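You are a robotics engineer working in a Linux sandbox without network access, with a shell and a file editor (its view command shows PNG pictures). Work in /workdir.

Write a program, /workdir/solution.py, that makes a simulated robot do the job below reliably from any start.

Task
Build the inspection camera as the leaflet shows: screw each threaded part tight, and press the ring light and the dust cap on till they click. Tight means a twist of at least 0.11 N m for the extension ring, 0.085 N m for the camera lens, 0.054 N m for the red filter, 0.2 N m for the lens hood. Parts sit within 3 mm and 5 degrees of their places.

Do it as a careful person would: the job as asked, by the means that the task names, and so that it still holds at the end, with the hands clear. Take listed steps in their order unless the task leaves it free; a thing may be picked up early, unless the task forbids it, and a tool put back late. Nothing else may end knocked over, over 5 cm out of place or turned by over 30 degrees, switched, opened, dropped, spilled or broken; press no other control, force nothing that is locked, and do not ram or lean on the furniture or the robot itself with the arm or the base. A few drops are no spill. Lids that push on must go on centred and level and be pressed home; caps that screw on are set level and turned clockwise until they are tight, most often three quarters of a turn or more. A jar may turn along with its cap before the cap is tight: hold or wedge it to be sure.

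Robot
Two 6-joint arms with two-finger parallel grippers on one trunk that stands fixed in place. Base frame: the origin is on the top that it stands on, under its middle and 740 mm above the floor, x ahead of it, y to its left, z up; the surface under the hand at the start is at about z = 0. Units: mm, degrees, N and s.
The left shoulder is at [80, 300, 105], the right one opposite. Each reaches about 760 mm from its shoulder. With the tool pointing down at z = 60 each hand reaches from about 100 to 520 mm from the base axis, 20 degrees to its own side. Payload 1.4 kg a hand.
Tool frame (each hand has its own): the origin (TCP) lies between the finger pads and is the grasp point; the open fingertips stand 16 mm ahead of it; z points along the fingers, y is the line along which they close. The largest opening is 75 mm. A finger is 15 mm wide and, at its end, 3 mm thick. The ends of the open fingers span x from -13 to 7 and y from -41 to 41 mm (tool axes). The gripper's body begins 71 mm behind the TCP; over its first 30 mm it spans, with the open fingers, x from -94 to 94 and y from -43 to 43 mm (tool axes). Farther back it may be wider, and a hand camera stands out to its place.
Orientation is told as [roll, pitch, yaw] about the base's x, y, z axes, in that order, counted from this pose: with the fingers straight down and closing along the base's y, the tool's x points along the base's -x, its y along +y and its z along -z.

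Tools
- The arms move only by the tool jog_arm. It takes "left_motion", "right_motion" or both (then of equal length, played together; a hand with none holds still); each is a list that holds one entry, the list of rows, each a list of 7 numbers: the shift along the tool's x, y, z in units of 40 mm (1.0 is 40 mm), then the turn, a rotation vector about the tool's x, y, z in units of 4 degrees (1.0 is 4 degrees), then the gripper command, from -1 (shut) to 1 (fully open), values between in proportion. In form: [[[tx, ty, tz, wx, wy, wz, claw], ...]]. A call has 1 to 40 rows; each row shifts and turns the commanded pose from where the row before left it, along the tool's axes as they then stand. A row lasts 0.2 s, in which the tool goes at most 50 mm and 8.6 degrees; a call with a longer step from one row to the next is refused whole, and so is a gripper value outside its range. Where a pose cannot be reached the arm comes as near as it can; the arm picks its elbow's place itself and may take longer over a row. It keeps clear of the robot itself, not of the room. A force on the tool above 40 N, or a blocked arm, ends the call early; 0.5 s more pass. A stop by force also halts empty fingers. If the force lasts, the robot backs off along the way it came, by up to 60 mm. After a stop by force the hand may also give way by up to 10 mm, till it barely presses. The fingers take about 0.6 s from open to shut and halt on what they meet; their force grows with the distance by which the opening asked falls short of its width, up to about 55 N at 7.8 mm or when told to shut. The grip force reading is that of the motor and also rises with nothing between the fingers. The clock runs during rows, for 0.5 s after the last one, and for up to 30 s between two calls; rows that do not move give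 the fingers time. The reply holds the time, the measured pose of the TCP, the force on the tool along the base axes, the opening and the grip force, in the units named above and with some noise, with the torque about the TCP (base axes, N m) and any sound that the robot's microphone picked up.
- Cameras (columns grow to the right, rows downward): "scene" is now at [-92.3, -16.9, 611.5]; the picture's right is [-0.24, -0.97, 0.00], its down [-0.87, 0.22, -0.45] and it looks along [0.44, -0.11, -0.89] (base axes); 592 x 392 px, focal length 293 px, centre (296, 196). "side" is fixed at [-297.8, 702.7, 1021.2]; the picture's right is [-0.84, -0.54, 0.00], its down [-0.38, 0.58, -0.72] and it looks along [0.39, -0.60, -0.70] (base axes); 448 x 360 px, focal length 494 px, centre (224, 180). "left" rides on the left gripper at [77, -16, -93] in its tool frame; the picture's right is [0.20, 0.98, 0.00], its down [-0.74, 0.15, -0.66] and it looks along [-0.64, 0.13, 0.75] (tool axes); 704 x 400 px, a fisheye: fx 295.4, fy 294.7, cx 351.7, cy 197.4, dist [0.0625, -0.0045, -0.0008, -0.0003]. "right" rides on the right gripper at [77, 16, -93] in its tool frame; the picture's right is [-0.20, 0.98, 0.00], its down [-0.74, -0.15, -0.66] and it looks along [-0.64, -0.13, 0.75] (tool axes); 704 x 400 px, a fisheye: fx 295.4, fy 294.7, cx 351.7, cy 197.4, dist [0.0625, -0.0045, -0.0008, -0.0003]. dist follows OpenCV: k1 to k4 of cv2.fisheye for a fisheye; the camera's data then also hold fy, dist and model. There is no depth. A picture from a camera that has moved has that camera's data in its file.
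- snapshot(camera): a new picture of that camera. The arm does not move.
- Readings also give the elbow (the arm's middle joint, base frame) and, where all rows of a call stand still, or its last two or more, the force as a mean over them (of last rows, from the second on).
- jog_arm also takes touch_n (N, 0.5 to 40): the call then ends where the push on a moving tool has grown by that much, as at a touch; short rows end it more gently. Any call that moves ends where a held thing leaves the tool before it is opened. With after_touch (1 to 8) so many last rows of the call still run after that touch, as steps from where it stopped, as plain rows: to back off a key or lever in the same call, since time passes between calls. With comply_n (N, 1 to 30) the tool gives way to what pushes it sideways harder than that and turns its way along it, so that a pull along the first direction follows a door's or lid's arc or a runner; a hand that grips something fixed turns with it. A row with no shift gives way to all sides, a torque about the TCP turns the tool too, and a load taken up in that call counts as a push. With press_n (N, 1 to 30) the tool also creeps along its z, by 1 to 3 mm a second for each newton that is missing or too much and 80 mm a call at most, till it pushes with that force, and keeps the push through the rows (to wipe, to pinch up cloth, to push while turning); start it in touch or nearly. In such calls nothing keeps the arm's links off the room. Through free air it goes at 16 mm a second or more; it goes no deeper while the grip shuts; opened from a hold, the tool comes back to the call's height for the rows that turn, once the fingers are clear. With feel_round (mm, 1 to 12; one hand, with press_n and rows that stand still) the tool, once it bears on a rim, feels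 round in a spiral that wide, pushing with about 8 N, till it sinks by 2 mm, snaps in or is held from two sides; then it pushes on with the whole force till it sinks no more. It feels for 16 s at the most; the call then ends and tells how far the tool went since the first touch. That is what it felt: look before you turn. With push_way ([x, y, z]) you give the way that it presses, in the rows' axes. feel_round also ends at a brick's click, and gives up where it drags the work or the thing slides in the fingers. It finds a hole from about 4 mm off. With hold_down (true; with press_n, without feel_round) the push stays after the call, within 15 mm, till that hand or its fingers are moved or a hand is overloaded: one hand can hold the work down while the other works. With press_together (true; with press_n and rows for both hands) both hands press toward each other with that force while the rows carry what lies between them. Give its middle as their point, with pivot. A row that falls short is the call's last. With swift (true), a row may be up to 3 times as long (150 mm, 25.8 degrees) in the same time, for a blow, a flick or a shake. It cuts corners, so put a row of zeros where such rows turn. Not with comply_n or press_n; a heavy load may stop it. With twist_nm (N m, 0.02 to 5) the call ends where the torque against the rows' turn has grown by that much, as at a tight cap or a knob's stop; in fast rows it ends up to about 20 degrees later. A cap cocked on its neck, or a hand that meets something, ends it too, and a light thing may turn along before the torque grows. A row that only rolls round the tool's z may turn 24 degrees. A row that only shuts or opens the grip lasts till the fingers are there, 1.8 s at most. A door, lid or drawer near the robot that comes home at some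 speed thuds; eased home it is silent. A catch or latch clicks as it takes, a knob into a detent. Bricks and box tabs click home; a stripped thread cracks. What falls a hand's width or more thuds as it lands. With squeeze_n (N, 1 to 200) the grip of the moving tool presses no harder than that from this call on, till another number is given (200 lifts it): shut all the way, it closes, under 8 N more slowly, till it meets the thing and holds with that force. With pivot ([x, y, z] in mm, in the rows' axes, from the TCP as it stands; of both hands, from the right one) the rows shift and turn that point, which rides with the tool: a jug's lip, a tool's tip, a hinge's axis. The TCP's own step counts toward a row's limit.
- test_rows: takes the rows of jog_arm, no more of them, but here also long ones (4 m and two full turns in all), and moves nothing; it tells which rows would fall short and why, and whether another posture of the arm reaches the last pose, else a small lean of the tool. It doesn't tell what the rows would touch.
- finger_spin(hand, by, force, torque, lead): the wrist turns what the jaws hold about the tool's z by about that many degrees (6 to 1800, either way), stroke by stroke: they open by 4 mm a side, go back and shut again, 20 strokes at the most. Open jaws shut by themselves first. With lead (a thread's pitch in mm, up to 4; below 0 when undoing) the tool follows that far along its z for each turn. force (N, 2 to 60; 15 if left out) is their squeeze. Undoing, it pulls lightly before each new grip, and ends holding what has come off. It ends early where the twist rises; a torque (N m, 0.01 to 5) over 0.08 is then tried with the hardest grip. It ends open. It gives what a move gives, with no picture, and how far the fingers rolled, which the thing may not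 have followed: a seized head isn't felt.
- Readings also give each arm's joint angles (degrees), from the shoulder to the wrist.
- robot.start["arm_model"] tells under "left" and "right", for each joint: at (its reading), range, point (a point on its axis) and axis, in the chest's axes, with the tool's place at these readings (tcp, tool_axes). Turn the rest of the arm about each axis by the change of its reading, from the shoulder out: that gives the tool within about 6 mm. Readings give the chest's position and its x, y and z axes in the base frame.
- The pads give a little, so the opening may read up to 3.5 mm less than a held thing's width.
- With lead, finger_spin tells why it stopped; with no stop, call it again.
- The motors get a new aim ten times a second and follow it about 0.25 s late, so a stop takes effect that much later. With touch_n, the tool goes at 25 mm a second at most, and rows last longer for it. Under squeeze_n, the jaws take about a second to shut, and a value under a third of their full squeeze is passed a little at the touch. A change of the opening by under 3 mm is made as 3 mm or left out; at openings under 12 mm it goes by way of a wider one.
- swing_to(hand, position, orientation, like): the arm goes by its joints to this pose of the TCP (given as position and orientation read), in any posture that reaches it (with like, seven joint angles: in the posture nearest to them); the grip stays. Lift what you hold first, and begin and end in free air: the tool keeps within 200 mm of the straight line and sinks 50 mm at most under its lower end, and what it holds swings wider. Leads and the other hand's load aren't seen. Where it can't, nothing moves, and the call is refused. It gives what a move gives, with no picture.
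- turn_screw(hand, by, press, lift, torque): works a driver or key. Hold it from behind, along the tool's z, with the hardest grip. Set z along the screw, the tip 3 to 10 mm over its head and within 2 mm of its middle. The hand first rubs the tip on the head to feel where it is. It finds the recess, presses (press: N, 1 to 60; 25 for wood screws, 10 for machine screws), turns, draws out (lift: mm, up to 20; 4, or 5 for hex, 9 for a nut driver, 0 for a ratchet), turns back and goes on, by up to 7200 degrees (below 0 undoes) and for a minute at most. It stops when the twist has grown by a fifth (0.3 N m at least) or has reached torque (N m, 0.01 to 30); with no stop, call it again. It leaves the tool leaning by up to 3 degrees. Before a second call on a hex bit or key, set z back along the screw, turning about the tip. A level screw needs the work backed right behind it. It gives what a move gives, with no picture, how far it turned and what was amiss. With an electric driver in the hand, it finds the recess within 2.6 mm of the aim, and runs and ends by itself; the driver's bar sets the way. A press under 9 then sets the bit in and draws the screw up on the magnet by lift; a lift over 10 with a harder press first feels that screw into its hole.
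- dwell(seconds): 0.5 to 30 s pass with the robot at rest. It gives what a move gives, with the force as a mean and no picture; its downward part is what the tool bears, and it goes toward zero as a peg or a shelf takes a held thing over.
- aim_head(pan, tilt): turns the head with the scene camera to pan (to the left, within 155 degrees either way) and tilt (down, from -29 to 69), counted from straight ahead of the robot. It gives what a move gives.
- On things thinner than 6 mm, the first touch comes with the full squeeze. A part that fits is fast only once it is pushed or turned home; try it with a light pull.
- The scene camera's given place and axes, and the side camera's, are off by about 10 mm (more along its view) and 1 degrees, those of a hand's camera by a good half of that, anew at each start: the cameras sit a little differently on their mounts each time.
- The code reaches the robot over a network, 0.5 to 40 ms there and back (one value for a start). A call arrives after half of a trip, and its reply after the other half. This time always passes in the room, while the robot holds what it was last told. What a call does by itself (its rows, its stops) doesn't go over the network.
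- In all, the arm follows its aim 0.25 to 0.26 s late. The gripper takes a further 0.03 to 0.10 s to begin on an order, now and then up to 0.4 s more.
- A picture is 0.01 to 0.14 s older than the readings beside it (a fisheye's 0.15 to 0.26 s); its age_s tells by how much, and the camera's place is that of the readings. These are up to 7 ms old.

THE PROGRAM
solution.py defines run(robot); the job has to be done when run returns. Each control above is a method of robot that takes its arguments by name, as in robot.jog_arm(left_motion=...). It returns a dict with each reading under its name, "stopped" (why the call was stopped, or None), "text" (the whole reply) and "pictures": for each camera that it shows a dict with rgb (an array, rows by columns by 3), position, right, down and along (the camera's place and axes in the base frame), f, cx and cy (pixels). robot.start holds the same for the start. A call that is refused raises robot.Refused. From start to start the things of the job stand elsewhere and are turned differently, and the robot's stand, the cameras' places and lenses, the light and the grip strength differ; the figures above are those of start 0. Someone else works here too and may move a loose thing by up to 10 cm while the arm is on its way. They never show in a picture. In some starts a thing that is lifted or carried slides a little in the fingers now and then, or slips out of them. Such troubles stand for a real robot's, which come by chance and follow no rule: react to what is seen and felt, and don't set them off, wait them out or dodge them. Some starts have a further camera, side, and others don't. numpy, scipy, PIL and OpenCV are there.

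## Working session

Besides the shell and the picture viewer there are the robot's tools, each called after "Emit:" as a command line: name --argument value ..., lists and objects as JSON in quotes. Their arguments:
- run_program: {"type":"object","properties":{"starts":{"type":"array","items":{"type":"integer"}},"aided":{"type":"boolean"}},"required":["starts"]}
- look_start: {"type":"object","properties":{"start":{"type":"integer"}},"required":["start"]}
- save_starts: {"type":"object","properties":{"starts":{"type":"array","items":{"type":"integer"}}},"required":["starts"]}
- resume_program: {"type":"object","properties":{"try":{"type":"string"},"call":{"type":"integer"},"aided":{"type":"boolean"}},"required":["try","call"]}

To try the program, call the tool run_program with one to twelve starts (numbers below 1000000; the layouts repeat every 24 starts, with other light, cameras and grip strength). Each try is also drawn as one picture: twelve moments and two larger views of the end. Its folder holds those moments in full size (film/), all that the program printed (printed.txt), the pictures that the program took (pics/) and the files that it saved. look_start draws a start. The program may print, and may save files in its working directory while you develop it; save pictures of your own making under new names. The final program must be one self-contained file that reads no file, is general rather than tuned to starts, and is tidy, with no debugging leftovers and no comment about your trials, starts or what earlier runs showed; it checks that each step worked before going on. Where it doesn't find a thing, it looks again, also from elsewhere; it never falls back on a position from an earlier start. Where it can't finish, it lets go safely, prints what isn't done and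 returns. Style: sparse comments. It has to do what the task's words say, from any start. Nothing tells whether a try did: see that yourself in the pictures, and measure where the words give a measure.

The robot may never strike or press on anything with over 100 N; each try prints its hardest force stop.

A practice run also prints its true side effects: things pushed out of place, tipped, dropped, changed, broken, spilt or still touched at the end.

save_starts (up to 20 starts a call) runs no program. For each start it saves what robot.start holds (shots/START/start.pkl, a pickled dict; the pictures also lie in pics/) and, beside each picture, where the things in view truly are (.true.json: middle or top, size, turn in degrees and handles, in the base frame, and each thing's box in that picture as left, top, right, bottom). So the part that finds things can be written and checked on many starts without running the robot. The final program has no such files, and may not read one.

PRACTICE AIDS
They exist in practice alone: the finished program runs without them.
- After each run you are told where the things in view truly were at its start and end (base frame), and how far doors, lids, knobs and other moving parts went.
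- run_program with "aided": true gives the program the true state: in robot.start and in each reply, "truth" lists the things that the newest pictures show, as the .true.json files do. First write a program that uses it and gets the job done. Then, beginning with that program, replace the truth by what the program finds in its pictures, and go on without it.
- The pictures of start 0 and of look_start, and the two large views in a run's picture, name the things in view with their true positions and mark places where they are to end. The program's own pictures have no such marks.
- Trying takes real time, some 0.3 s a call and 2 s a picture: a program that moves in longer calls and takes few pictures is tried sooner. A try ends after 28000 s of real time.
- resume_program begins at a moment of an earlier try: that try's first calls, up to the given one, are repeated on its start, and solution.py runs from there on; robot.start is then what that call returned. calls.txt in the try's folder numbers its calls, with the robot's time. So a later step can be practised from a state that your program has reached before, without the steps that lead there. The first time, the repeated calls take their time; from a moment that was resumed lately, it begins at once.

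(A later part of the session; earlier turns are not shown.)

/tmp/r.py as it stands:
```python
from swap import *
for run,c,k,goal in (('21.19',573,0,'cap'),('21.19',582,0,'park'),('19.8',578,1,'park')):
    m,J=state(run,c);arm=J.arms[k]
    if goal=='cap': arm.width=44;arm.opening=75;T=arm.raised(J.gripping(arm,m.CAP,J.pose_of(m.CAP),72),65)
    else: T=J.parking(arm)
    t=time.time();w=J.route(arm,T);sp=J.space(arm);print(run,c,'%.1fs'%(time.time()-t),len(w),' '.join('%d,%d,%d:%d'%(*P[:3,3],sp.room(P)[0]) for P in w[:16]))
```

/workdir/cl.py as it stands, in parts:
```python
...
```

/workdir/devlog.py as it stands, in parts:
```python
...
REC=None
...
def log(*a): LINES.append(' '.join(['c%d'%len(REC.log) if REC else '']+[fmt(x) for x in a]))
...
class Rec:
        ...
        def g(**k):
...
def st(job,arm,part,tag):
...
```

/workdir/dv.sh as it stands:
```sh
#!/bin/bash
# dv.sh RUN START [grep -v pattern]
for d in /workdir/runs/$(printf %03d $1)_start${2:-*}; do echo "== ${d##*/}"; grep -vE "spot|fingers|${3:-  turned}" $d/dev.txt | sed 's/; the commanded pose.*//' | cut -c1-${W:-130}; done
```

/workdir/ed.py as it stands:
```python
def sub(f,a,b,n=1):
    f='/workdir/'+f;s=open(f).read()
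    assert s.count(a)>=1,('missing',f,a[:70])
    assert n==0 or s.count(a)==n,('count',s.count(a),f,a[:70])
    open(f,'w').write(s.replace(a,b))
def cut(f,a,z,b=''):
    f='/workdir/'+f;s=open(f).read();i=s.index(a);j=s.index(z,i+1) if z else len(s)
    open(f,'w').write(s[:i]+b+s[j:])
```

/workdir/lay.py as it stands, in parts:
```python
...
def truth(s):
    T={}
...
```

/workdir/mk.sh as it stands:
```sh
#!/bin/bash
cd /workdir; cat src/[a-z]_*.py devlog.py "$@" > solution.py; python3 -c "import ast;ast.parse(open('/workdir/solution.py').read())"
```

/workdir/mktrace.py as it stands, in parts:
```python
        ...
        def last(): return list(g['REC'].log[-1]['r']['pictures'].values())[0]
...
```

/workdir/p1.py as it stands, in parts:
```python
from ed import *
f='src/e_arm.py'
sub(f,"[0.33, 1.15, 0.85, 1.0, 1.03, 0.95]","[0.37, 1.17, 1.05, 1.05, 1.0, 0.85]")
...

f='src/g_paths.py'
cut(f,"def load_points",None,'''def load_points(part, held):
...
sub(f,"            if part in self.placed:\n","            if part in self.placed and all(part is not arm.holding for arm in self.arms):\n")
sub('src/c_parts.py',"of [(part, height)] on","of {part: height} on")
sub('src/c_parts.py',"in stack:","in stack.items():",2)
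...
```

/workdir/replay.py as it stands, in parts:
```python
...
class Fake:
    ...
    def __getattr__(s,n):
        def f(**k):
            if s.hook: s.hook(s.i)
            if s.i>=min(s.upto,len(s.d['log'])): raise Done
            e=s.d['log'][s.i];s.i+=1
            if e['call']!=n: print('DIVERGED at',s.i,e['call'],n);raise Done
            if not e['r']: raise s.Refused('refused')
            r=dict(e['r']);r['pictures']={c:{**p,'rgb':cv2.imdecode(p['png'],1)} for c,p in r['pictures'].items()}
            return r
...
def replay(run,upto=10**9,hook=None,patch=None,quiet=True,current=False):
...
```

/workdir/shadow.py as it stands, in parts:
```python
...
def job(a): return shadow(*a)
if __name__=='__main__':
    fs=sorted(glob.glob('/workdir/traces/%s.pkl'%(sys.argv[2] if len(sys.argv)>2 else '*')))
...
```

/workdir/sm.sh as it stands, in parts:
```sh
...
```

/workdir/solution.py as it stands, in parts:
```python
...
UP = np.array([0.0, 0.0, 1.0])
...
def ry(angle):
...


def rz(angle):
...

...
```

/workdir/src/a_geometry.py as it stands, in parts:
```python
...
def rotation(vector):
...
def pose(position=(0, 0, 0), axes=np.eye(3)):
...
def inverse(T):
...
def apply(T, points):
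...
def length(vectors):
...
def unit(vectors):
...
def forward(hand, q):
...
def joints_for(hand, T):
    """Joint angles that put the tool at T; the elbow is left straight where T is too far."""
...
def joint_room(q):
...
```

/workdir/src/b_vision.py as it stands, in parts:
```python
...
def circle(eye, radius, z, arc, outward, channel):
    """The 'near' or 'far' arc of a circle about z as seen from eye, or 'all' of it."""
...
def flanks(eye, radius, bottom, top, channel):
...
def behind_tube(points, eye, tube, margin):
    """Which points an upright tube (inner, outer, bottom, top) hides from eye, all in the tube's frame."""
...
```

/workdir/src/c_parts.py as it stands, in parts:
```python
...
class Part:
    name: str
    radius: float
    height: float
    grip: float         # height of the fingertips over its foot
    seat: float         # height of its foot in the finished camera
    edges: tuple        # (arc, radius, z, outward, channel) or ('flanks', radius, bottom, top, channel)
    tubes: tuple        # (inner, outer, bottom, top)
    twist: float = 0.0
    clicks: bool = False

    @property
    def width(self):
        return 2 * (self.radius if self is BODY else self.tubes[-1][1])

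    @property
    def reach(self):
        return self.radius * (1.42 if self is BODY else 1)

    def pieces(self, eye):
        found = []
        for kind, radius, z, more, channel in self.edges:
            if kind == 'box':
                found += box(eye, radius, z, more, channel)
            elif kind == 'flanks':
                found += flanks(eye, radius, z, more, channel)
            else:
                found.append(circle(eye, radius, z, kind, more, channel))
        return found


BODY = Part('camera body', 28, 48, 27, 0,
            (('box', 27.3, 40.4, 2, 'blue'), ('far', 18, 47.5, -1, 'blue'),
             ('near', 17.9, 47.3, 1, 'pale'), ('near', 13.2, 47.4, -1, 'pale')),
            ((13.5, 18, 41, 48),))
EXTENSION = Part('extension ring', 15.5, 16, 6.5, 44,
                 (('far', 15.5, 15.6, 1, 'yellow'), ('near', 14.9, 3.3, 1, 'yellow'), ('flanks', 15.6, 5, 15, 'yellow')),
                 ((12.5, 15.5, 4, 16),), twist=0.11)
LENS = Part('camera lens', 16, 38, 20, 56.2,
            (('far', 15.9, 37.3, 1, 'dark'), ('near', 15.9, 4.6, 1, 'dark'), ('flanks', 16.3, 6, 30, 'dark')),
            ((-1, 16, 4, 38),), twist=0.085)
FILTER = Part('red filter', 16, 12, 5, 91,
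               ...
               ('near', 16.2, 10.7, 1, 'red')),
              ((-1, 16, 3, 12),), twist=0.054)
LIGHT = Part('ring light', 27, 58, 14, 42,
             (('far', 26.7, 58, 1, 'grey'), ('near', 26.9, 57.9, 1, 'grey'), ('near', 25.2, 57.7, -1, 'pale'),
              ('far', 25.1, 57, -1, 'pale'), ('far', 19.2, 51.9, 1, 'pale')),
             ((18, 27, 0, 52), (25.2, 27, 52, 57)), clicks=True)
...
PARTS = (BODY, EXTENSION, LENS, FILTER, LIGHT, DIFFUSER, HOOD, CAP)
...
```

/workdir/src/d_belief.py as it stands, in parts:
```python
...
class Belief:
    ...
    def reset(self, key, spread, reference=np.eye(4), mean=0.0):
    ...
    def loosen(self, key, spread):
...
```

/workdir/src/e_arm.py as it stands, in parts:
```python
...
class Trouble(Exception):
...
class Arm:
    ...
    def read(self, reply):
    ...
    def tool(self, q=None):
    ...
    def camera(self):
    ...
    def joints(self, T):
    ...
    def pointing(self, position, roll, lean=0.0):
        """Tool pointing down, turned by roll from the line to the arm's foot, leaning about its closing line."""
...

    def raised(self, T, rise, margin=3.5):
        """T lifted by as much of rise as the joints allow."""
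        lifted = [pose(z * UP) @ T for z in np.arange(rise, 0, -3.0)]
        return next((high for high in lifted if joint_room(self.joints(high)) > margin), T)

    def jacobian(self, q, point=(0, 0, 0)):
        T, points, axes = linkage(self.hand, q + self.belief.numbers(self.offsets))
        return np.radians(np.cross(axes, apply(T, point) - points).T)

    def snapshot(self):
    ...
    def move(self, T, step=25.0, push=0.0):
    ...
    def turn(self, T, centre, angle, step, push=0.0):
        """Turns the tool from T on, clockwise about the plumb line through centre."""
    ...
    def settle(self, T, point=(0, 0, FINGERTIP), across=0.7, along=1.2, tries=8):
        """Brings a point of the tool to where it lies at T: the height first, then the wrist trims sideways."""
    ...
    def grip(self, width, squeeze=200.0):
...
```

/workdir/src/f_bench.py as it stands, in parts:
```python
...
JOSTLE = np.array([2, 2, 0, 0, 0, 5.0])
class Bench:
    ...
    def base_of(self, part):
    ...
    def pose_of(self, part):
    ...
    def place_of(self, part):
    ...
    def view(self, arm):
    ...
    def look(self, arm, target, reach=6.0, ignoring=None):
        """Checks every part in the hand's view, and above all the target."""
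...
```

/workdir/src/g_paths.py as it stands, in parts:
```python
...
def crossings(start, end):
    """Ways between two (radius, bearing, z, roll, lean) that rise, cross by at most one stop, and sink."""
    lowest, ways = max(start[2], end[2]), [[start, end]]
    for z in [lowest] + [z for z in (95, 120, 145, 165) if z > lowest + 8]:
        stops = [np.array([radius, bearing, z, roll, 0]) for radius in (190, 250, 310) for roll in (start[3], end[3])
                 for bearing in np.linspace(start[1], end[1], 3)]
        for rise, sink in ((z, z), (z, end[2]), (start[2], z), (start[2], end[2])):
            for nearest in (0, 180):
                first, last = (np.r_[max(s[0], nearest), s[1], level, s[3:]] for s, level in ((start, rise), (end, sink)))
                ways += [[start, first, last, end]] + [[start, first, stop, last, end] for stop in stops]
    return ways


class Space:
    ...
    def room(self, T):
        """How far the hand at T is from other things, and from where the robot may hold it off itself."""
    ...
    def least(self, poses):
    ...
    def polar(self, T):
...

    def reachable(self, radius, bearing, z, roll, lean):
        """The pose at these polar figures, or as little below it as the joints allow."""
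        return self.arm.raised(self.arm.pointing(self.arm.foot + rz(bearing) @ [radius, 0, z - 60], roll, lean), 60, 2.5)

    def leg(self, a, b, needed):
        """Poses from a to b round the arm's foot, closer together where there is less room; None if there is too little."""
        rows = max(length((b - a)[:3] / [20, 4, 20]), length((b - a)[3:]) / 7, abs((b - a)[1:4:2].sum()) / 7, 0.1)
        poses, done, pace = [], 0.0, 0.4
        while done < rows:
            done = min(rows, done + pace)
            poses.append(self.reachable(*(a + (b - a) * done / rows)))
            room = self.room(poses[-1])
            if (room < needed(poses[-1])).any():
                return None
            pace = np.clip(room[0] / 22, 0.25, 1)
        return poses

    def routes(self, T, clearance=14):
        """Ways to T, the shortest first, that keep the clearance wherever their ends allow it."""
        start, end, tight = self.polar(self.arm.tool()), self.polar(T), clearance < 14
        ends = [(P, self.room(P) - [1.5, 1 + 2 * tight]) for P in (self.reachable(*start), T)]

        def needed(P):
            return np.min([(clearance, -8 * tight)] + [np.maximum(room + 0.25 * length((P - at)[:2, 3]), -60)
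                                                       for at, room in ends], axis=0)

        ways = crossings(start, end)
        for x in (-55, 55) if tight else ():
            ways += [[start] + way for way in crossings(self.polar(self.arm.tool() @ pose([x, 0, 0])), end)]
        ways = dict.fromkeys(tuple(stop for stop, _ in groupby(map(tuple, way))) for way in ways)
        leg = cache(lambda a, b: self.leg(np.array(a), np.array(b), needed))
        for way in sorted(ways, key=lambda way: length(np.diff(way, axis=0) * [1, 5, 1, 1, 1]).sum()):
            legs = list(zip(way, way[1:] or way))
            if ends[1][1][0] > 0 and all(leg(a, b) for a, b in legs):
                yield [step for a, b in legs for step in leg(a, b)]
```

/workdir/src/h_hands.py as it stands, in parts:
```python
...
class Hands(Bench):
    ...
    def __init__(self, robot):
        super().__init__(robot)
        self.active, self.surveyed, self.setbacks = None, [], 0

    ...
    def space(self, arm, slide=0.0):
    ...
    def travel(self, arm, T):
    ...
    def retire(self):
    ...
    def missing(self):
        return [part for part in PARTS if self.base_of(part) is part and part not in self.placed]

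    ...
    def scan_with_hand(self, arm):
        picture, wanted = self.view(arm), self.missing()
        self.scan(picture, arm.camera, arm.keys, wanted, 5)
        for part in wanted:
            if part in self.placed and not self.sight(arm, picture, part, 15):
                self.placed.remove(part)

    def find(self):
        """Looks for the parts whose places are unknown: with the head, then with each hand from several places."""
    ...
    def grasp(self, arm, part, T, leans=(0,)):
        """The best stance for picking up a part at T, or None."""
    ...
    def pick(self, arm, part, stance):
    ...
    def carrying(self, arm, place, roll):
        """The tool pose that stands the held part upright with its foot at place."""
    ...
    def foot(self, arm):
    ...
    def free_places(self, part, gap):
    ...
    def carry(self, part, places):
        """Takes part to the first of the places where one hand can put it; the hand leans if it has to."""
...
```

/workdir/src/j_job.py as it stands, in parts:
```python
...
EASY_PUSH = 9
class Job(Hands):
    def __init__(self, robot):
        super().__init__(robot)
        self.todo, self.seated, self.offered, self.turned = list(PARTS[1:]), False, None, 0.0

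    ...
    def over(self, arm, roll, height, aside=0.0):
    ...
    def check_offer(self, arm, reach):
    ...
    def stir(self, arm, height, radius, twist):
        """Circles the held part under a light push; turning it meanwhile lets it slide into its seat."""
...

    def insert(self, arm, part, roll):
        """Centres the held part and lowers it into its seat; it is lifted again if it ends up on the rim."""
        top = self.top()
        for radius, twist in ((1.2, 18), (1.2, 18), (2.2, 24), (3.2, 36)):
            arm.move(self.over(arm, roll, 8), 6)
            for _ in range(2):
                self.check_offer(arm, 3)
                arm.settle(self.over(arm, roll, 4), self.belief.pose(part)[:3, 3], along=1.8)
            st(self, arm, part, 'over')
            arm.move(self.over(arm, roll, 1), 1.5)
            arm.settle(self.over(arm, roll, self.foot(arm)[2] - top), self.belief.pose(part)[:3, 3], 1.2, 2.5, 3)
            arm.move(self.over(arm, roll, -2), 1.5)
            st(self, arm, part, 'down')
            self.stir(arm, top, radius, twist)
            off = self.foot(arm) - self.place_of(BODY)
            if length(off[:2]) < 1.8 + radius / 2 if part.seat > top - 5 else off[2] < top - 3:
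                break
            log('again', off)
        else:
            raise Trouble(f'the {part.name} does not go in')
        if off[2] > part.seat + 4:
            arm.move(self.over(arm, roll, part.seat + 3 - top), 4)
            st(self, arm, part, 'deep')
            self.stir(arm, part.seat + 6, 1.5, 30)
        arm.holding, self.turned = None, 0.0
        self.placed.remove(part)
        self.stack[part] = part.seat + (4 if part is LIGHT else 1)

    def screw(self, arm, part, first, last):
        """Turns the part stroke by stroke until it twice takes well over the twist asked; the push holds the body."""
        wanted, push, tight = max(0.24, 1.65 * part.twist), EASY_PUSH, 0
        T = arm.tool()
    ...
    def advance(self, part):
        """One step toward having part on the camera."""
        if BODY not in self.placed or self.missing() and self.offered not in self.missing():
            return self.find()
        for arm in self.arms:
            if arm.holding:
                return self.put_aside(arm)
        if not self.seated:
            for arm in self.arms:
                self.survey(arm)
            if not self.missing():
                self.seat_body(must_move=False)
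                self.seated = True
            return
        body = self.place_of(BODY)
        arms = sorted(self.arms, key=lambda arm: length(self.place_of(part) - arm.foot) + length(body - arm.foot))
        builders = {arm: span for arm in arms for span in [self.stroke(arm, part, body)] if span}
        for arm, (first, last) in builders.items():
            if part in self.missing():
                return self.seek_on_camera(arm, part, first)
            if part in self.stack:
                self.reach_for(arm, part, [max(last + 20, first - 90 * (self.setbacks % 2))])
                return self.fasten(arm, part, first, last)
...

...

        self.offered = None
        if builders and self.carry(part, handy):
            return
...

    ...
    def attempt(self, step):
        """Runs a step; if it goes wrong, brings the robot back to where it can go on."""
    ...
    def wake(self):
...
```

```bash
cd /workdir && export OMP_NUM_THREADS=1 && python3 - <<'E'
from ed import *
cut('src/e_arm.py',"    def raised(self, T, rise","    def jacobian","""    def raised(self, T, rise=0.0):
        \"\"\"T lifted by rise, and tipped outward if the joints need that.\"\"\"
        place = T[:3, 3] + rise * UP
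        axis = unit(np.cross(place - self.foot, UP))
        tipped = (pose(place, rotation(angle * axis) @ T[:3, :3]) for angle in range(0, 26, 2))
        return next((high for high in tipped if joint_room(self.joints(high)) > 3), pose(place, T[:3, :3]))

""")
cut('src/g_paths.py',"    def reachable(","    def leg(","""    def pose_at(self, radius, bearing, z, roll, lean):
        return self.arm.raised(self.arm.pointing(self.arm.foot + rz(bearing) @ [radius, 0, z], roll, lean))

""")
sub('src/g_paths.py',"self.reachable(","self.pose_at(",2)
sub('src/g_paths.py',"""        ways = crossings(start, end)
        for x in (-55, 55) if tight else ():
            ways += [[start] + way for way in crossings(self.polar(self.arm.tool() @ pose([x, 0, 0])), end)]
        ways = dict.fromkeys(tuple(stop for stop, _ in groupby(map(tuple, way))) for way in ways)
""","")
sub('src/g_paths.py',"for way in sorted(ways, key=lambda way: length(np.diff(way, axis=0) * [1, 5, 1, 1, 1]).sum()):","for way in crossings(start, end):")
sub('src/g_paths.py',"""    return ways

""","""    ways = dict.fromkeys(tuple(stop for stop, _ in groupby(map(tuple, way))) for way in ways)
    return sorted(ways, key=lambda way: length(np.diff(way, axis=0) * [1, 5, 1, 1, 1]).sum())

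""")
sub('src/g_paths.py',"                yield [step for a, b in legs for step in leg(a, b)]","                yield [step for a, b in legs for step in leg(a, b)][:-1] + [T]")
sub('src/g_paths.py',"(95, 120, 145, 165)","(95, 120, 145, 170)")
E
python3 - < /tmp/r.py; python3 cl.py 21.20 33 40 right;  W=170 ./dv.sh 21 20 xxx | grep -E '^c(44[5-9]|450|56[2-4]|57[6-9]|58|59|60)' | cut -c1-100; python3 cl.py 21.20 413 417 right 'red filter'
```

```text
21.19 573 0.1s 11 340,177,148:18 349,163,148:18 358,149,148:16 366,135,148:16 373,120,148:15 376,112,148:21 376,112,140:21 376,112,121:18 376,112,104:15 376,112,90:9 376,112,90:9
21.19 582 0.0s 24 390,101,147:14 393,117,149:15 396,135,150:18 398,156,152:20 398,178,155:22 397,202,157:25 395,226,159:27 391,248,162:29 385,270,164:32 378,291,167:34 370,311,169:37 369,313,170:37 365,320,168:36 355,336,166:33 343,351,163:32 331,365,160:33
19.8 578 0.0s 30 203,4,153:9 211,-1,153:14 222,-10,153:18 236,-23,152:23 251,-38,152:33 264,-55,151:45 277,-72,151:53 288,-89,150:60 297,-107,150:74 306,-126,149:80 312,-144,149:88 318,-163,148:100 322,-182,148:111 325,-201,147:121 327,-219,147:117 327,-238,146:116
33 jog_ 5 [300.9, -56.4, 46.0] [52, 25, 93, 62, 93, -41] 74.4 ([295.0, -55.0, 24.0], 0)
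34 jog_ 5 [303.3, -54.6, 45.9] [52, 24, 93, 62, 93, -41] 74.4 ([295.0, -55.0, 24.0], 0)
35 jog_ 5 [302.4, -54.9, 45.9] [52, 25, 93, 62, 93, -41] 74.4 ([295.0, -55.0, 24.0], 0)
36 jog_ 2 [301.4, -54.6, 45.9] [52, 24, 93, 62, 93, -41] 55.9 ([297.0, -55.0, 24.0], 0)
37 jog_ 6 [302.2, -54.9, 76.5] [52, 23, 89, 68, 93, -41] 0.0 ([294.0, -52.0, 24.0], 0)
38 swin  [302.4, -54.4, 75.7] [52, 23, 89, 68, 93, -41] 0.0 ([294.0, -52.0, 24.0], 0)
39 jog_ 2 [302.8, -54.6, 75.8] [51, 23, 89, 68, 93, -41] 0.0 ([294.0, -52.0, 24.0], 0)
40 jog_ 2 [302.7, -54.4, 75.8] [51, 23, 89, 68, 93, -41] 52.9 ([294.0, -52.0, 24.0], 0)
c446 measured ring light 0.94 [0.31 0.21 0.84 0.75 1.04 0.01]
c446 MOUNTED light 227,8,42 y-105 t2 | body 226,8,0 y43 t0
c449 tested 20 7 row 22, 23, 26 (row 22: the arm would meet the robot's body; short by 16.0 mm and 0
c450 tested 13 7 
c564 tested 16 7 row 18, 19, 22 (row 18: the arm would meet the robot's body; short by 22.0 mm and 0
c576 tested 15 7 row 17, 18, 21 (row 17: the arm would meet the robot's body; short by 13.0 mm and 0
c577 tested 12 7 
c592 unsettled [2.73 1.70 -1.65]
c593 picked dust cap left 72.00 15.00 20.70
c604 carried dust cap left [236.00 230.00 0.00]
413 jog_  [225.1, -433.8, 142.2] [-37, -4, 104, 79, 94, 2] 52.5 ([226.0, 7.0, 97.0], 0)
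414 snap  light 0.82
415 jog_  [225.1, -433.8, 142.2] [-37, -4, 104, 79, 94, 2] 52.5 ([226.0, 7.0, 97.0], 0)
416 swin  [225.1, -433.8, 142.2] [-37, -4, 104, 79, 94, 2] 52.5 ([226.0, 7.0, 97.0], 0)
417 snap  light 0.79 body 0.85
```

```bash
cd /workdir && export OMP_NUM_THREADS=1 && python3 - <<'E'
from ed import *
sub('src/g_paths.py',"            done = min(rows, done + pace)\n","            done = done + pace if done + 1.3 * pace < rows else rows\n")
sub('src/g_paths.py',"tuple(stop for stop, _ in groupby(map(tuple, way)))","tuple(tuple(next(stops)) for _, stops in groupby(way, lambda stop: tuple(stop.round())))")
cut('src/j_job.py',"    def insert(self, arm, part, roll):","        self.placed.remove(part)","""    def insert(self, arm, part, roll):
        \"\"\"Centres the held part and lowers it into its seat; it is lifted again if it ends up on the rim.\"\"\"
        top = self.top()
        for radius in (1.2, 2.2, 3.2):
            arm.move(self.over(arm, roll, 8), 6)
            for _ in range(2):
                self.check_offer(arm, 3)
                arm.settle(self.over(arm, roll, 4), self.belief.pose(part)[:3, 3], along=1.8)
            st(self, arm, part, 'over')
            arm.move(self.over(arm, roll, -2), 1.5)
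            st(self, arm, part, 'down')
            self.stir(arm, top, radius, 18)
            height = self.foot(arm)[2] - top
            if part.seat > top - 5:
                arm.turn(self.over(arm, roll - 18, height), self.place_of(BODY), 54, 6, EASY_PUSH)
                self.belief.loosen(BODY, JOSTLE)
                self.look(arm, BODY)
                st(self, arm, part, 'deep')
                if length((self.foot(arm) - self.place_of(BODY))[:2]) < 4:
                    break
                arm.turn(arm.tool(), self.foot(arm), -72, 6)
            elif height < -3:
                arm.move(self.over(arm, roll, min(height, part.seat + 3 - top)), 4)
                st(self, arm, part, 'deep')
                self.stir(arm, part.seat + 6, 1.5, 30)
                break
            log('again', self.foot(arm) - self.place_of(BODY))
        else:
            raise Trouble(f'the {part.name} does not go in')
        arm.holding, self.turned = None, 54.0
""")
sub('src/j_job.py',"""        if BODY not in self.placed or self.missing() and self.offered not in self.missing():
            return self.find()""","""        if self.missing():
            return self.find()""")
sub('src/j_job.py',"""            if part in self.missing():
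                return self.seek_on_camera""","""            if self.base_of(part) not in self.placed:
                return self.seek_on_camera""")
sub('src/j_job.py',"self.todo, self.seated, self.offered, self.turned = list(PARTS[1:]), False, None, 0.0","self.todo, self.seated, self.turned = list(PARTS[1:]), False, 0.0")
sub('src/h_hands.py',"self.active, self.surveyed, self.setbacks = None, [], 0","self.active, self.surveyed, self.offered, self.setbacks = None, [], None, 0")
sub('src/h_hands.py',"if self.base_of(part) is part and part not in self.placed]","if self.base_of(part) is part and part not in (*self.placed, self.offered)]")
sub('src/j_job.py',"""        self.offered = None
        if builders and self.carry(part, handy):""","""        if builders and self.carry(part, handy):""")
E
cat > e12.py <<'E'
def main(robot):
    J=Job(robot);J.wake();J.find();rng=np.random.default_rng(int(abs(robot.start['left_position'][2])*10))
    for arm in J.arms: J.attempt(partial(J.survey,arm))
    alive=list(PARTS[1:])
    for rep in range(3):
      for part in list(alive):
        def step():
            if J.missing(): J.find()
            for arm in sorted(J.arms,key=lambda a:length(J.place_of(part)-a.foot)):
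                stance=J.grasp(arm,part,J.pose_of(part))
                if stance: break
            else: return
            J.pick(arm,part,stance)
            places=[p for p in J.free_places(part,50) if 220<length(p-arm.foot)<340];p=places[rng.integers(len(places))]
            h=rng.uniform(25,part.seat+35);d=rz(rng.uniform(0,360))[:,0];roll=rng.uniform(-90,90)
            T=J.carrying(arm,p+h*UP,roll)@pose(axes=ry(rng.normal()*(2,6,25)[rep]))
            A=arm.raised(pose(-35*d)@T);B=arm.raised(pose(20*d)@T)
            if min(J.space(arm).least([A,T,B]))<8: A=B=T
            J.travel(arm,A)
            path=[forward(arm.hand,arm.joints(P)+arm.aim-arm.q) for P in [pose((B-A)[:3,3]*k/4)@A for k in (1,2,3,4,4)]]
            rows=arm.rows(path)
            for r in rows[1:]: r[6]=1
            arm.aim=joints_for(arm.hand,path[-1]);arm.width=75;arm.holding=None
            arm.read(robot.jog_arm(**{arm.hand+'_motion':[rows]},squeeze_n=200.))
            arm.move(arm.raised(arm.tool(),20));robot.dwell(seconds=2.)
            J.placed.remove(part);J.offered=None;arm.snapshot();robot.snapshot(camera='scene')
            t=REC.truth[part.name];c=np.array(t['centre'],float)
            log('DROP',rep,part.name,'h%d'%h,'tilt',t['tilt'],'went %d'%length((c-p)[:2]),t['centre'])
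            J.belief.reset(part,[6,6,.1,.05,.05,0],pose(c*[1,1,0]));J.placed.append(part)
            if t['tilt']>8:
                alive.remove(part);J.sight=lambda a,p,q,*r,old=J.sight:None if q is part else old(a,p,q,*r)
                for z,roll in((125,0),(95,-70),(95,70)):
                    T=arm.raised(arm.pointing(c*[1,1,0]+(z+(part is LIGHT)*15)*UP,roll))
                    if (J.space(arm).room(T)>(12,0)).all(): J.travel(arm,T);J.view(arm);log('VIEW',part.name,arm.hand)
                J.retire();robot.snapshot(camera='scene');log('SCENE',part.name)
        J.setbacks=0;J.attempt(step)
E
./mk.sh e12.py
```

```text
(no output)
```

Emit:
run_program --starts '[24,28,30,31]' --aided true

```text
start 24: the program ran to its end; ended at 627 s after 338 calls; force stops 0; side effects: none; picture: runs/022_start24/film.png
truly, at the start (base frame, mm): camera body middle [89.0, -106.0, 24.0], turned 114.0 degrees; diffuser ring middle [378.0, -255.0, 6.0], turned 76.0 degrees; extension ring middle [168.0, 156.0, 8.0], turned 165.0 degrees; camera lens middle [395.0, -145.0, 19.0], turned 46.0 degrees; red filter middle [291.0, 92.0, 6.0], turned -101.0 degrees; ring light middle [376.0, -381.0, 29.0], turned 28.0 degrees; lens hood middle [325.0, -163.0, 11.0], turned -89.0 degrees; dust cap middle [263.0, 14.0, 10.0], turned -123.0 degrees; leaflet middle [571.0, -112.0, 133.0], turned -89.0 degrees
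truly, at the end (base frame, mm): camera body middle [89.0, -106.0, 24.0], turned 114.0 degrees; diffuser ring middle [347.0, -344.0, 6.0], turned 78.0 degrees; extension ring middle [274.0, 10.0, 8.0], turned -82.0 degrees; camera lens middle [267.0, -173.0, 16.0], turned 0.0 degrees; red filter middle [314.0, 119.0, 6.0], turned 128.0 degrees; ring light middle [144.0, 14.0, 29.0], turned -5.0 degrees; lens hood middle [335.0, -183.0, 11.0], turned -171.0 degrees; dust cap middle [230.0, 141.0, 10.0], turned -165.0 degrees; leaflet middle [571.0, -112.0, 133.0], turned -89.0 degrees

start 28: the program ran to its end; ended at 633 s after 343 calls; force stops 0; side effects: none; picture: runs/022_start28/film.png
truly, at the start (base frame, mm): camera body middle [215.0, -95.0, 24.0], turned 80.0 degrees; diffuser ring middle [262.0, -1.0, 6.0], turned -7.0 degrees; extension ring middle [325.0, 170.0, 8.0], turned -143.0 degrees; camera lens middle [262.0, 180.0, 19.0], turned 125.0 degrees; red filter middle [118.0, 68.0, 6.0], turned 22.0 degrees; ring light middle [306.0, -96.0, 29.0], turned 104.0 degrees; lens hood middle [332.0, -243.0, 11.0], turned -31.0 degrees; dust cap middle [282.0, 93.0, 10.0], turned -15.0 degrees; leaflet middle [558.0, 42.0, 133.0], turned -94.0 degrees
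truly, at the end (base frame, mm): camera body middle [215.0, -95.0, 24.0], turned 80.0 degrees; diffuser ring middle [140.0, 39.0, 6.0], turned -114.0 degrees; extension ring middle [323.0, 171.0, 8.0], turned 172.0 degrees; camera lens middle [255.0, 115.0, 19.0], turned -113.0 degrees; red filter middle [206.0, -12.0, 6.0], turned 1.0 degrees; ring light middle [378.0, -136.0, 29.0], turned 98.0 degrees; lens hood middle [303.0, -291.0, 11.0], turned -117.0 degrees; dust cap middle [311.0, 57.0, 10.0], turned -100.0 degrees; leaflet middle [558.0, 42.0, 133.0], turned -94.0 degrees

start 30: the program ran to its end; ended at 614 s after 328 calls; force stops 0; side effects: none; picture: runs/022_start30/film.png
truly, at the start (base frame, mm): camera body middle [211.0, -147.0, 24.0], turned 159.0 degrees; diffuser ring middle [306.0, -173.0, 6.0], turned -93.0 degrees; extension ring middle [127.0, 131.0, 8.0], turned -81.0 degrees; camera lens middle [393.0, 132.0, 19.0], turned 18.0 degrees; red filter middle [261.0, 133.0, 6.0], turned -8.0 degrees; ring light middle [389.0, -297.0, 29.0], turned 105.0 degrees; lens hood middle [299.0, 56.0, 11.0], turned -59.0 degrees; dust cap middle [389.0, -39.0, 10.0], turned -114.0 degrees; leaflet middle [565.0, -77.0, 133.0], turned -91.0 degrees
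truly, at the end (base frame, mm): camera body middle [211.0, -147.0, 24.0], turned 159.0 degrees; diffuser ring middle [361.0, -260.0, 6.0], turned -148.0 degrees; extension ring middle [141.0, 91.0, 8.0], turned -62.0 degrees; camera lens middle [331.0, 236.0, 16.0], turned -89.0 degrees; red filter middle [287.0, 260.0, 6.0], turned -146.0 degrees; ring light middle [189.0, 3.0, 29.0], turned 78.0 degrees; lens hood middle [255.0, 131.0, 11.0], turned -83.0 degrees; dust cap middle [333.0, -134.0, 10.0], turned -160.0 degrees; leaflet middle [565.0, -77.0, 133.0], turned -91.0 degrees

start 31: the program ran to its end; ended at 792 s after 371 calls; force stops 0; side effects: none; picture: runs/022_start31/film.png
truly, at the start (base frame, mm): camera body middle [271.0, 188.0, 24.0], turned -176.0 degrees; diffuser ring middle [284.0, -26.0, 6.0], turned 125.0 degrees; extension ring middle [365.0, 97.0, 8.0], turned -116.0 degrees; camera lens middle [284.0, -181.0, 19.0], turned -140.0 degrees; red filter middle [149.0, 87.0, 6.0], turned -143.0 degrees; ring light middle [182.0, -21.0, 29.0], turned -23.0 degrees; lens hood middle [283.0, -337.0, 11.0], turned 9.0 degrees; dust cap middle [405.0, -11.0, 10.0], turned -145.0 degrees; leaflet middle [572.0, -69.0, 133.0], turned -92.0 degrees
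truly, at the end (base frame, mm): camera body middle [271.0, 188.0, 24.0], turned -176.0 degrees; diffuser ring middle [284.0, -26.0, 6.0], turned 125.0 degrees; extension ring middle [252.0, 114.0, 8.0], turned -19.0 degrees; camera lens middle [284.0, -181.0, 19.0], turned -140.0 degrees; red filter middle [149.0, 87.0, 6.0], turned -143.0 degrees; ring light middle [182.0, -21.0, 29.0], turned -23.0 degrees; lens hood middle [283.0, -337.0, 11.0], turned 9.0 degrees; dust cap middle [405.0, -11.0, 10.0], turned -145.0 degrees; leaflet middle [572.0, -69.0, 133.0], turned -92.0 degrees
```

```bash
cd /workdir; grep -h DROP runs/022_*/dev.txt | awk '{k=$4" "$5; a[k]=a[k]" "$3":"$6"/t"$8"/"$10} END{for(k in a)print k,a[k]}'; W=120 ./sm.sh 22 | head -30; grep -E 'VIEW|SCENE' runs/022_*/dev.txt
```

```text
dust cap  0:h70/t0/34 0:h71/t0/29 0:h126/t0/4
ring light  0:h52/t0/8 0:h73/t0/33 0:h66/t0/38
lens hood  0:h64/t0/37 0:h64/t0/43 0:h105/t0/37
red filter  0:h34/t0/23 0:h66/t0/25 0:h31/t0/49
diffuser ring  0:h46/t0/34 0:h48/t0/38
camera lens  0:h80/t0/25 1:h70/t90/59 0:h45/t0/9 1:h58/t180/39 1:h25/t90/41
extension ring  0:h69/t0/34 1:h37/t0/28 1:h72/t0/25 0:h44/t0/44 1:h39/t0/5 0:h57/t180/69
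== 022_start24 tight:  meas:  unsettled 0 carried 
c103 TROUBLE the diffuser ring is not where it was ring 340,248,0 y152 t0 | body 93,-104,0 y114 t0
c197 TROUBLE the red filter is not where it was ring 274,10,0 y-82 t0 | body 93,-104,0 y114 t0
c206 TROUBLE the ring light is not where it was ring 274,10,0 y-82 t0 | body 93,-104,0 y114 t0
c215 TROUBLE the diffuser ring is not where it was ring 274,10,0 y-82 t0 | body 93,-104,0 y114 t0
c224 TROUBLE the lens hood is not where it was ring 274,10,0 y-82 t0 | body 93,-104,0 y114 t0
c233 TROUBLE the dust cap is not where it was ring 274,10,0 y-82 t0 | body 93,-104,0 y114 t0
c242 TROUBLE the extension ring is not where it was ring 274,10,0 y-82 t0 | body 93,-104,0 y114 t0
c251 TROUBLE the red filter is not where it was ring 274,10,0 y-82 t0 | body 93,-104,0 y114 t0
c260 TROUBLE the ring light is not where it was ring 274,10,0 y-82 t0 | body 93,-104,0 y114 t0
c269 TROUBLE the diffuser ring is not where it was ring 274,10,0 y-82 t0 | body 93,-104,0 y114 t0
c312 TROUBLE the lens hood is not where it was ring 274,10,0 y-82 t0 | body 93,-104,0 y114 t0
c335 TROUBLE the dust cap is not where it was ring 274,10,0 y-82 t0 | body 93,-104,0 y114 t0
== 022_start28 tight:  meas:  unsettled 0 carried 
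c30 GONE lens 313,258,0 y118 t0
c30 TROUBLE something has been moved ring 325,170,0 y-143 t0 | body 219,-96,0 y80 t0
c194 TROUBLE the red filter is not where it was ring 323,171,0 y172 t0 | body 219,-96,0 y80 t0
c203 TROUBLE the ring light is not where it was ring 323,171,0 y172 t0 | body 219,-96,0 y80 t0
c212 TROUBLE the diffuser ring is not where it was ring 323,171,0 y172 t0 | body 219,-96,0 y80 t0
c221 TROUBLE the lens hood is not where it was ring 323,171,0 y172 t0 | body 219,-96,0 y80 t0
c230 TROUBLE the dust cap is not where it was ring 323,171,0 y172 t0 | body 219,-96,0 y80 t0
c239 TROUBLE the extension ring is not where it was ring 323,171,0 y172 t0 | body 219,-96,0 y80 t0
c248 TROUBLE the red filter is not where it was ring 323,171,0 y172 t0 | body 219,-96,0 y80 t0
c257 TROUBLE the ring light is not where it was ring 323,171,0 y172 t0 | body 219,-96,0 y80 t0
c280 TROUBLE the diffuser ring is not where it was ring 323,171,0 y172 t0 | body 219,-96,0 y80 t0
c297 TROUBLE the lens hood is not where it was ring 323,171,0 y172 t0 | body 219,-96,0 y80 t0
c340 TROUBLE the dust cap is not where it was ring 323,171,0 y172 t0 | body 219,-96,0 y80 t0
== 022_start30 tight:  meas:  unsettled 0 carried 
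c47 TROUBLE the camera lens is not where it was ring 384,220,0 y145 t0 | body 213,-143,0 y159 t0
c126   ! jog_arm  {'heard': 'thud'}
runs/022_start24/dev.txt:c188 VIEW camera lens right
runs/022_start24/dev.txt:c190 VIEW camera lens right
runs/022_start24/dev.txt:c192 VIEW camera lens right
runs/022_start24/dev.txt:c195 SCENE camera lens
runs/022_start28/dev.txt:c185 VIEW camera lens left
runs/022_start28/dev.txt:c187 VIEW camera lens left
runs/022_start28/dev.txt:c189 VIEW camera lens left
runs/022_start28/dev.txt:c192 SCENE camera lens
runs/022_start30/dev.txt:c188 VIEW camera lens left
runs/022_start30/dev.txt:c190 VIEW camera lens left
runs/022_start30/dev.txt:c192 VIEW camera lens left
runs/022_start30/dev.txt:c195 SCENE camera lens
runs/022_start31/dev.txt:c50 VIEW extension ring left
runs/022_start31/dev.txt:c52 VIEW extension ring left
runs/022_start31/dev.txt:c54 VIEW extension ring left
runs/022_start31/dev.txt:c57 SCENE extension ring
```

```bash
cd /workdir && export OMP_NUM_THREADS=1; python3 fm.py "22.24:188,190,192 22.30:188,190,192 22.28:185,187,189 22.31:50,52,54" 6 2.0 "80:200,292:412" nodots
```

```text
12
```

View /workdir/v/a.png

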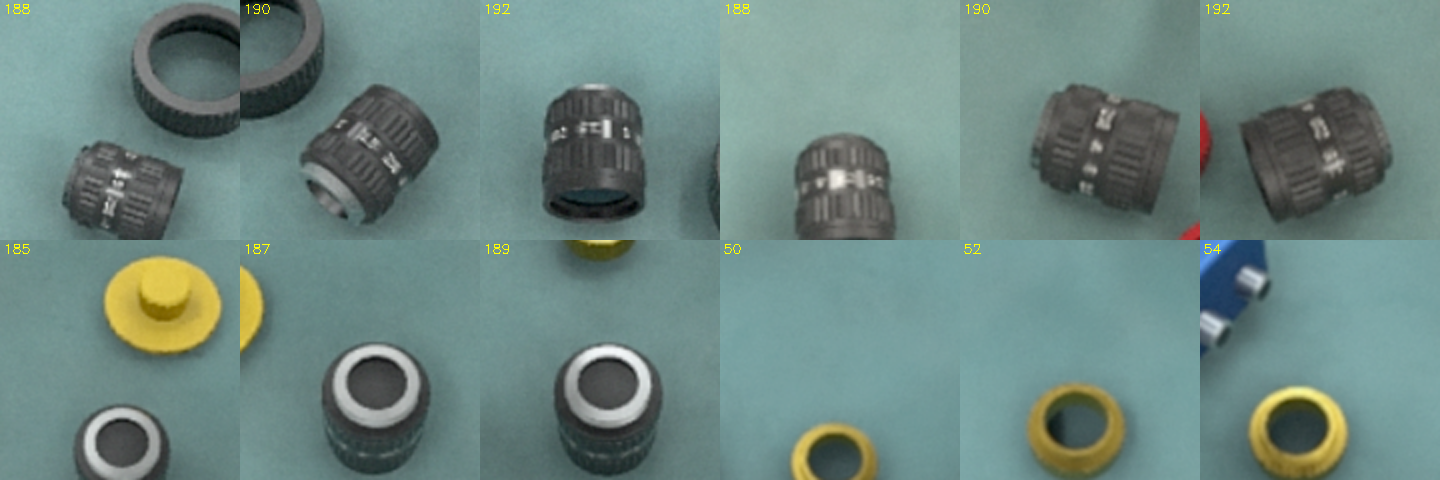

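```bash
cd /workdir && export OMP_NUM_THREADS=1 && cp -r src /tmp/src_before_topple && python3 - <<'E'
from ed import *
sub('src/c_parts.py',"((12.5, 15.5, 4, 16),), twist=0.11","((9.5, 12.5, 0, 4), (12.5, 15.5, 4, 16)), twist=0.11")
sub('src/c_parts.py',"((-1, 16, 4, 38),), twist","((-1, 12.5, 0, 4), (-1, 16, 4, 38)), twist")
sub('src/c_parts.py',"((-1, 16, 3, 12),), twist","((-1, 13, 0, 3), (-1, 16, 3, 12)), twist")
cut('src/c_parts.py',"    @property\n    def width","    def pieces","""    period: float = 0.0  # the turn after which it looks the same, if it is not round

    def __post_init__(self):
        self.whole = self
        self.width = 2 * (self.radius if self.period else self.tubes[-1][1])
        self.reach = self.radius * (1.42 if self.period else 1)

""")
sub('src/c_parts.py',"    clicks: bool = False\n\n","    clicks: bool = False\n")
sub('src/c_parts.py',"((13.5, 18, 41, 48),))","((13.5, 18, 41, 48),), period=90)")
sub('src/c_parts.py',"BODY = Part(","""class Fallen(Part):
    \"\"\"A part known by its silhouette, pitched about y: 90 is on its side and 180 on its head.\"\"\"

    def __init__(self, whole, pitch):
        middle = whole.radius if pitch == 90 else whole.height / 2
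        super().__init__(whole.name, whole.radius, 2 * middle, max(middle - 3, whole.grip * (pitch != 90)), 0, (),
                         whole.tubes, period=360 * (pitch == 90))
        self.whole, self.pitch, self.tubes = whole, pitch, ()
        self.lie = pose(middle * UP, ry(pitch)) @ pose(-whole.height / 2 * UP)

    def pieces(self, eye):
        eye, edges, found = apply(inverse(self.lie), eye), [], []
        for inner, outer, bottom, top in self.whole.tubes:
            edges += flanks(eye, outer, bottom, top, 'grey')
            for radius, outward in [(outer, 1), (inner, -1)][:1 + (inner > 0)]:
                for z, end in ((bottom, -UP), (top, UP)):
                    points, tangents, falls, channel = circle(eye, radius, z, 'all', outward, 'grey')
                    edges.append((points, tangents, falls + end, channel))
        for points, *directions, channel in edges:
            free = ~np.any([behind_tube(2 * points - eye, eye, tube, -0.15) for tube in self.whole.tubes], axis=0)
            found.append((apply(self.lie, points[free]),
                          *(np.broadcast_to(d, points.shape)[free] @ self.lie[:3, :3].T for d in directions), channel))
        return found


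BODY = Part(""")
E
cat > ex.py <<'E'
# collects examine views from runs
import sys;sys.path.insert(0,'/workdir')
from replay import *
def one(run):
    out=[]
    def patch(g):
        view=g['Bench'].view;last={}
        def v(self,arm):
            p=view(self,arm);last.update(p=p,arm=arm);return p
        g['Bench'].view=v
        def log(*a):
            if a[0]!='VIEW': return
            J=g['JOB'];arm=last['arm'];part=[p for p in g['PARTS'] if p.name==a[1]][0];t=g['REC'].truth[a[1]]
            e=[e for e in g['REC'].log if e['call']=='snapshot'][-1]
            item=dict(pic=e['r']['pictures'][arm.hand],usable=cv2.imencode('.png',last['p'].usable)[1],camera=arm.camera(),call=len(g['REC'].log))
            if not out or out[-1]['truth']['centre']!=t['centre']: out.append(dict(run=run,part=a[1],truth=t,views=[]))
            out[-1]['views'].append(item)
        g['log']=log
    replay(run,patch=patch);pickle.dump(out,open('/workdir/exs/%s.pkl'%run,'wb'));return run,len(out)
if __name__=='__main__':
    from multiprocessing import Pool
    os.makedirs('/workdir/exs',exist_ok=True);print(Pool(2).map(one,sys.argv[1:],1))
E
cat > e12.py <<'E'
def main(robot):
    J=Job(robot);J.wake();J.find();rng=np.random.default_rng(int(abs(robot.start['left_position'][2])*10))
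    for arm in J.arms: J.attempt(partial(J.survey,arm))
    odd=set();old=J.sight;J.sight=lambda a,p,q,*r:True if q in odd else old(a,p,q,*r);J.watch_load=lambda *a:None
    for rep in range(3):
      for part in PARTS[1:]:
        def step():
            if J.missing(): J.find()
            if part in odd: return
            for arm in sorted(J.arms,key=lambda a:length(J.place_of(part)-a.foot)):
                stance=J.grasp(arm,part,J.pose_of(part),(30,-30) if rep else (0,))
                if stance: break
            else: return
            J.pick(arm,part,stance)
            places=[p for p in J.free_places(part,50) if 220<length(p-arm.foot)<340]
            for k in rng.permutation(len(places)):
                p=places[k];roll=rng.choice([-90,90]);lean=-np.sign(stance[1])*rng.uniform(50,75)
                T=arm.pointing(p+(90 if rep else 60)*UP,roll,lean)
                if min(J.space(arm).room(T))>12: break
            else: T=arm.tool()
            J.travel(arm,T);arm.holding=None;arm.grip(75)
            arm.move(arm.raised(arm.tool(),30));robot.dwell(seconds=2.)
            J.placed.remove(part);J.offered=None;arm.snapshot();robot.snapshot(camera='scene')
            t=REC.truth[part.name];c=np.array(t['centre'],float)
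            log('DROP',rep,part.name,'l%d'%(lean-stance[1]),'tilt',t['tilt'],'went %d'%length((c-p)[:2]),t['centre'])
            J.belief.reset(part,[6,6,.1,.05,.05,0],pose(c*[1,1,0]));J.placed.append(part)
            if t['tilt']>8: odd.add(part)
            if t['tilt']>8 or not rep:
                for z,roll in((100,-70),(100,0),(100,70)):
                    T=arm.raised(arm.pointing(c*[1,1,0]+(z+(part is LIGHT)*15)*UP,roll))
                    if (J.space(arm).room(T)>(12,0)).all(): J.travel(arm,T);J.view(arm);log('VIEW',part.name,arm.hand)
        J.setbacks=0;J.attempt(step)
    J.retire()
    for pan in (0,-35,35): robot.aim_head(pan=pan,tilt=60);robot.snapshot(camera='scene');log('SCENE')
E
./mk.sh e12.py
```

```text
(no output)
```

Emit:
run_program --starts '[48,52,54,55]' --aided true

```text
start 48: the program ran to its end; ended at 718 s after 444 calls; force stops 0; side effects: none; picture: runs/023_start48/film.png
truly, at the start (base frame, mm): camera body middle [89.0, -106.0, 24.0], turned 114.0 degrees; diffuser ring middle [378.0, -255.0, 6.0], turned 76.0 degrees; extension ring middle [168.0, 156.0, 8.0], turned 165.0 degrees; camera lens middle [395.0, -145.0, 19.0], turned 46.0 degrees; red filter middle [291.0, 92.0, 6.0], turned -101.0 degrees; ring light middle [376.0, -381.0, 29.0], turned 28.0 degrees; lens hood middle [325.0, -163.0, 11.0], turned -89.0 degrees; dust cap middle [263.0, 14.0, 10.0], turned -123.0 degrees; leaflet middle [571.0, -112.0, 133.0], turned -89.0 degrees
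truly, at the end (base frame, mm): camera body middle [89.0, -106.0, 24.0], turned 114.0 degrees; diffuser ring middle [389.0, -249.0, 6.0], turned 76.0 degrees; extension ring middle [91.0, 57.0, 8.0], turned 96.0 degrees; camera lens middle [192.0, 11.0, 16.0], turned -103.0 degrees; red filter middle [277.0, 180.0, 6.0], turned 18.0 degrees; ring light middle [377.0, -381.0, 29.0], turned 28.0 degrees; lens hood middle [361.0, -142.0, 11.0], turned -170.0 degrees; dust cap middle [375.0, 183.0, 10.0], turned 41.0 degrees

start 52: the program ran to its end; ended at 245 s after 148 calls; force stops 0; side effects: none; picture: runs/023_start52/film.png
truly, at the start (base frame, mm): camera body middle [215.0, -95.0, 24.0], turned 80.0 degrees; diffuser ring middle [262.0, -1.0, 6.0], turned -7.0 degrees; extension ring middle [325.0, 170.0, 8.0], turned -143.0 degrees; camera lens middle [262.0, 180.0, 19.0], turned 125.0 degrees; red filter middle [118.0, 68.0, 6.0], turned 22.0 degrees; ring light middle [306.0, -96.0, 29.0], turned 104.0 degrees; lens hood middle [332.0, -243.0, 11.0], turned -31.0 degrees; dust cap middle [282.0, 93.0, 10.0], turned -15.0 degrees; leaflet middle [558.0, 42.0, 133.0], turned -94.0 degrees
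truly, at the end (base frame, mm): camera body middle [215.0, -95.0, 24.0], turned 80.0 degrees; diffuser ring middle [263.0, -3.0, 6.0], turned -7.0 degrees; extension ring middle [337.0, 208.0, 8.0], turned 76.0 degrees; camera lens middle [246.0, 181.0, 19.0], turned -74.0 degrees; red filter middle [165.0, 41.0, 6.0], turned 58.0 degrees; ring light middle [341.0, -123.0, 29.0], turned 10.0 degrees; lens hood middle [332.0, -243.0, 11.0], turned -31.0 degrees; dust cap middle [282.0, 93.0, 10.0], turned -15.0 degrees; leaflet middle [558.0, 42.0, 133.0], turned -94.0 degrees
CRASH

start 54: the program ran to its end; ended at 197 s after 114 calls; force stops 0; side effects: none; picture: runs/023_start54/film.png
truly, at the start (base frame, mm): camera body middle [211.0, -147.0, 24.0], turned 159.0 degrees; diffuser ring middle [306.0, -173.0, 6.0], turned -93.0 degrees; extension ring middle [127.0, 131.0, 8.0], turned -81.0 degrees; camera lens middle [393.0, 132.0, 19.0], turned 18.0 degrees; red filter middle [261.0, 133.0, 6.0], turned -8.0 degrees; ring light middle [389.0, -297.0, 29.0], turned 105.0 degrees; lens hood middle [299.0, 56.0, 11.0], turned -59.0 degrees; dust cap middle [389.0, -39.0, 10.0], turned -114.0 degrees; leaflet middle [565.0, -77.0, 133.0], turned -91.0 degrees
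truly, at the end (base frame, mm): camera body middle [211.0, -147.0, 24.0], turned 159.0 degrees; diffuser ring middle [306.0, -173.0, 6.0], turned -93.0 degrees; extension ring middle [295.0, 261.0, 8.0], turned 138.0 degrees; camera lens middle [358.0, 161.0, 19.0], turned 180.0 degrees; red filter middle [196.0, 23.0, 6.0], turned 130.0 degrees; ring light middle [389.0, -297.0, 29.0], turned 105.0 degrees; lens hood middle [299.0, 56.0, 11.0], turned -59.0 degrees; dust cap middle [389.0, -39.0, 10.0], turned -114.0 degrees; leaflet middle [565.0, -77.0, 133.0], turned -91.0 degrees
CRASH

start 55: the program ran to its end; ended at 565 s after 340 calls; force stops 0; side effects: none; picture: runs/023_start55/film.png
truly, at the start (base frame, mm): camera body middle [271.0, 188.0, 24.0], turned -176.0 degrees; diffuser ring middle [284.0, -26.0, 6.0], turned 125.0 degrees; extension ring middle [365.0, 97.0, 8.0], turned -116.0 degrees; camera lens middle [284.0, -181.0, 19.0], turned -140.0 degrees; red filter middle [149.0, 87.0, 6.0], turned -143.0 degrees; ring light middle [182.0, -21.0, 29.0], turned -23.0 degrees; lens hood middle [283.0, -337.0, 11.0], turned 9.0 degrees; dust cap middle [405.0, -11.0, 10.0], turned -145.0 degrees; leaflet middle [572.0, -69.0, 133.0], turned -92.0 degrees
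truly, at the end (base frame, mm): camera body middle [271.0, 188.0, 24.0], turned -176.0 degrees; diffuser ring middle [345.0, -217.0, 24.0], turned 13.0 degrees; extension ring middle [337.0, 108.0, 8.0], turned -124.0 degrees; camera lens middle [303.0, -150.0, 16.0], turned -105.0 degrees; red filter middle [160.0, 26.0, 6.0], turned -124.0 degrees; ring light middle [174.0, -105.0, 29.0], turned -47.0 degrees; lens hood middle [269.0, -42.0, 11.0], turned -130.0 degrees; dust cap middle [406.0, -11.0, 10.0], turned -145.0 degrees; leaflet middle [572.0, -69.0, 133.0], turned -92.0 degrees
CRASH
```

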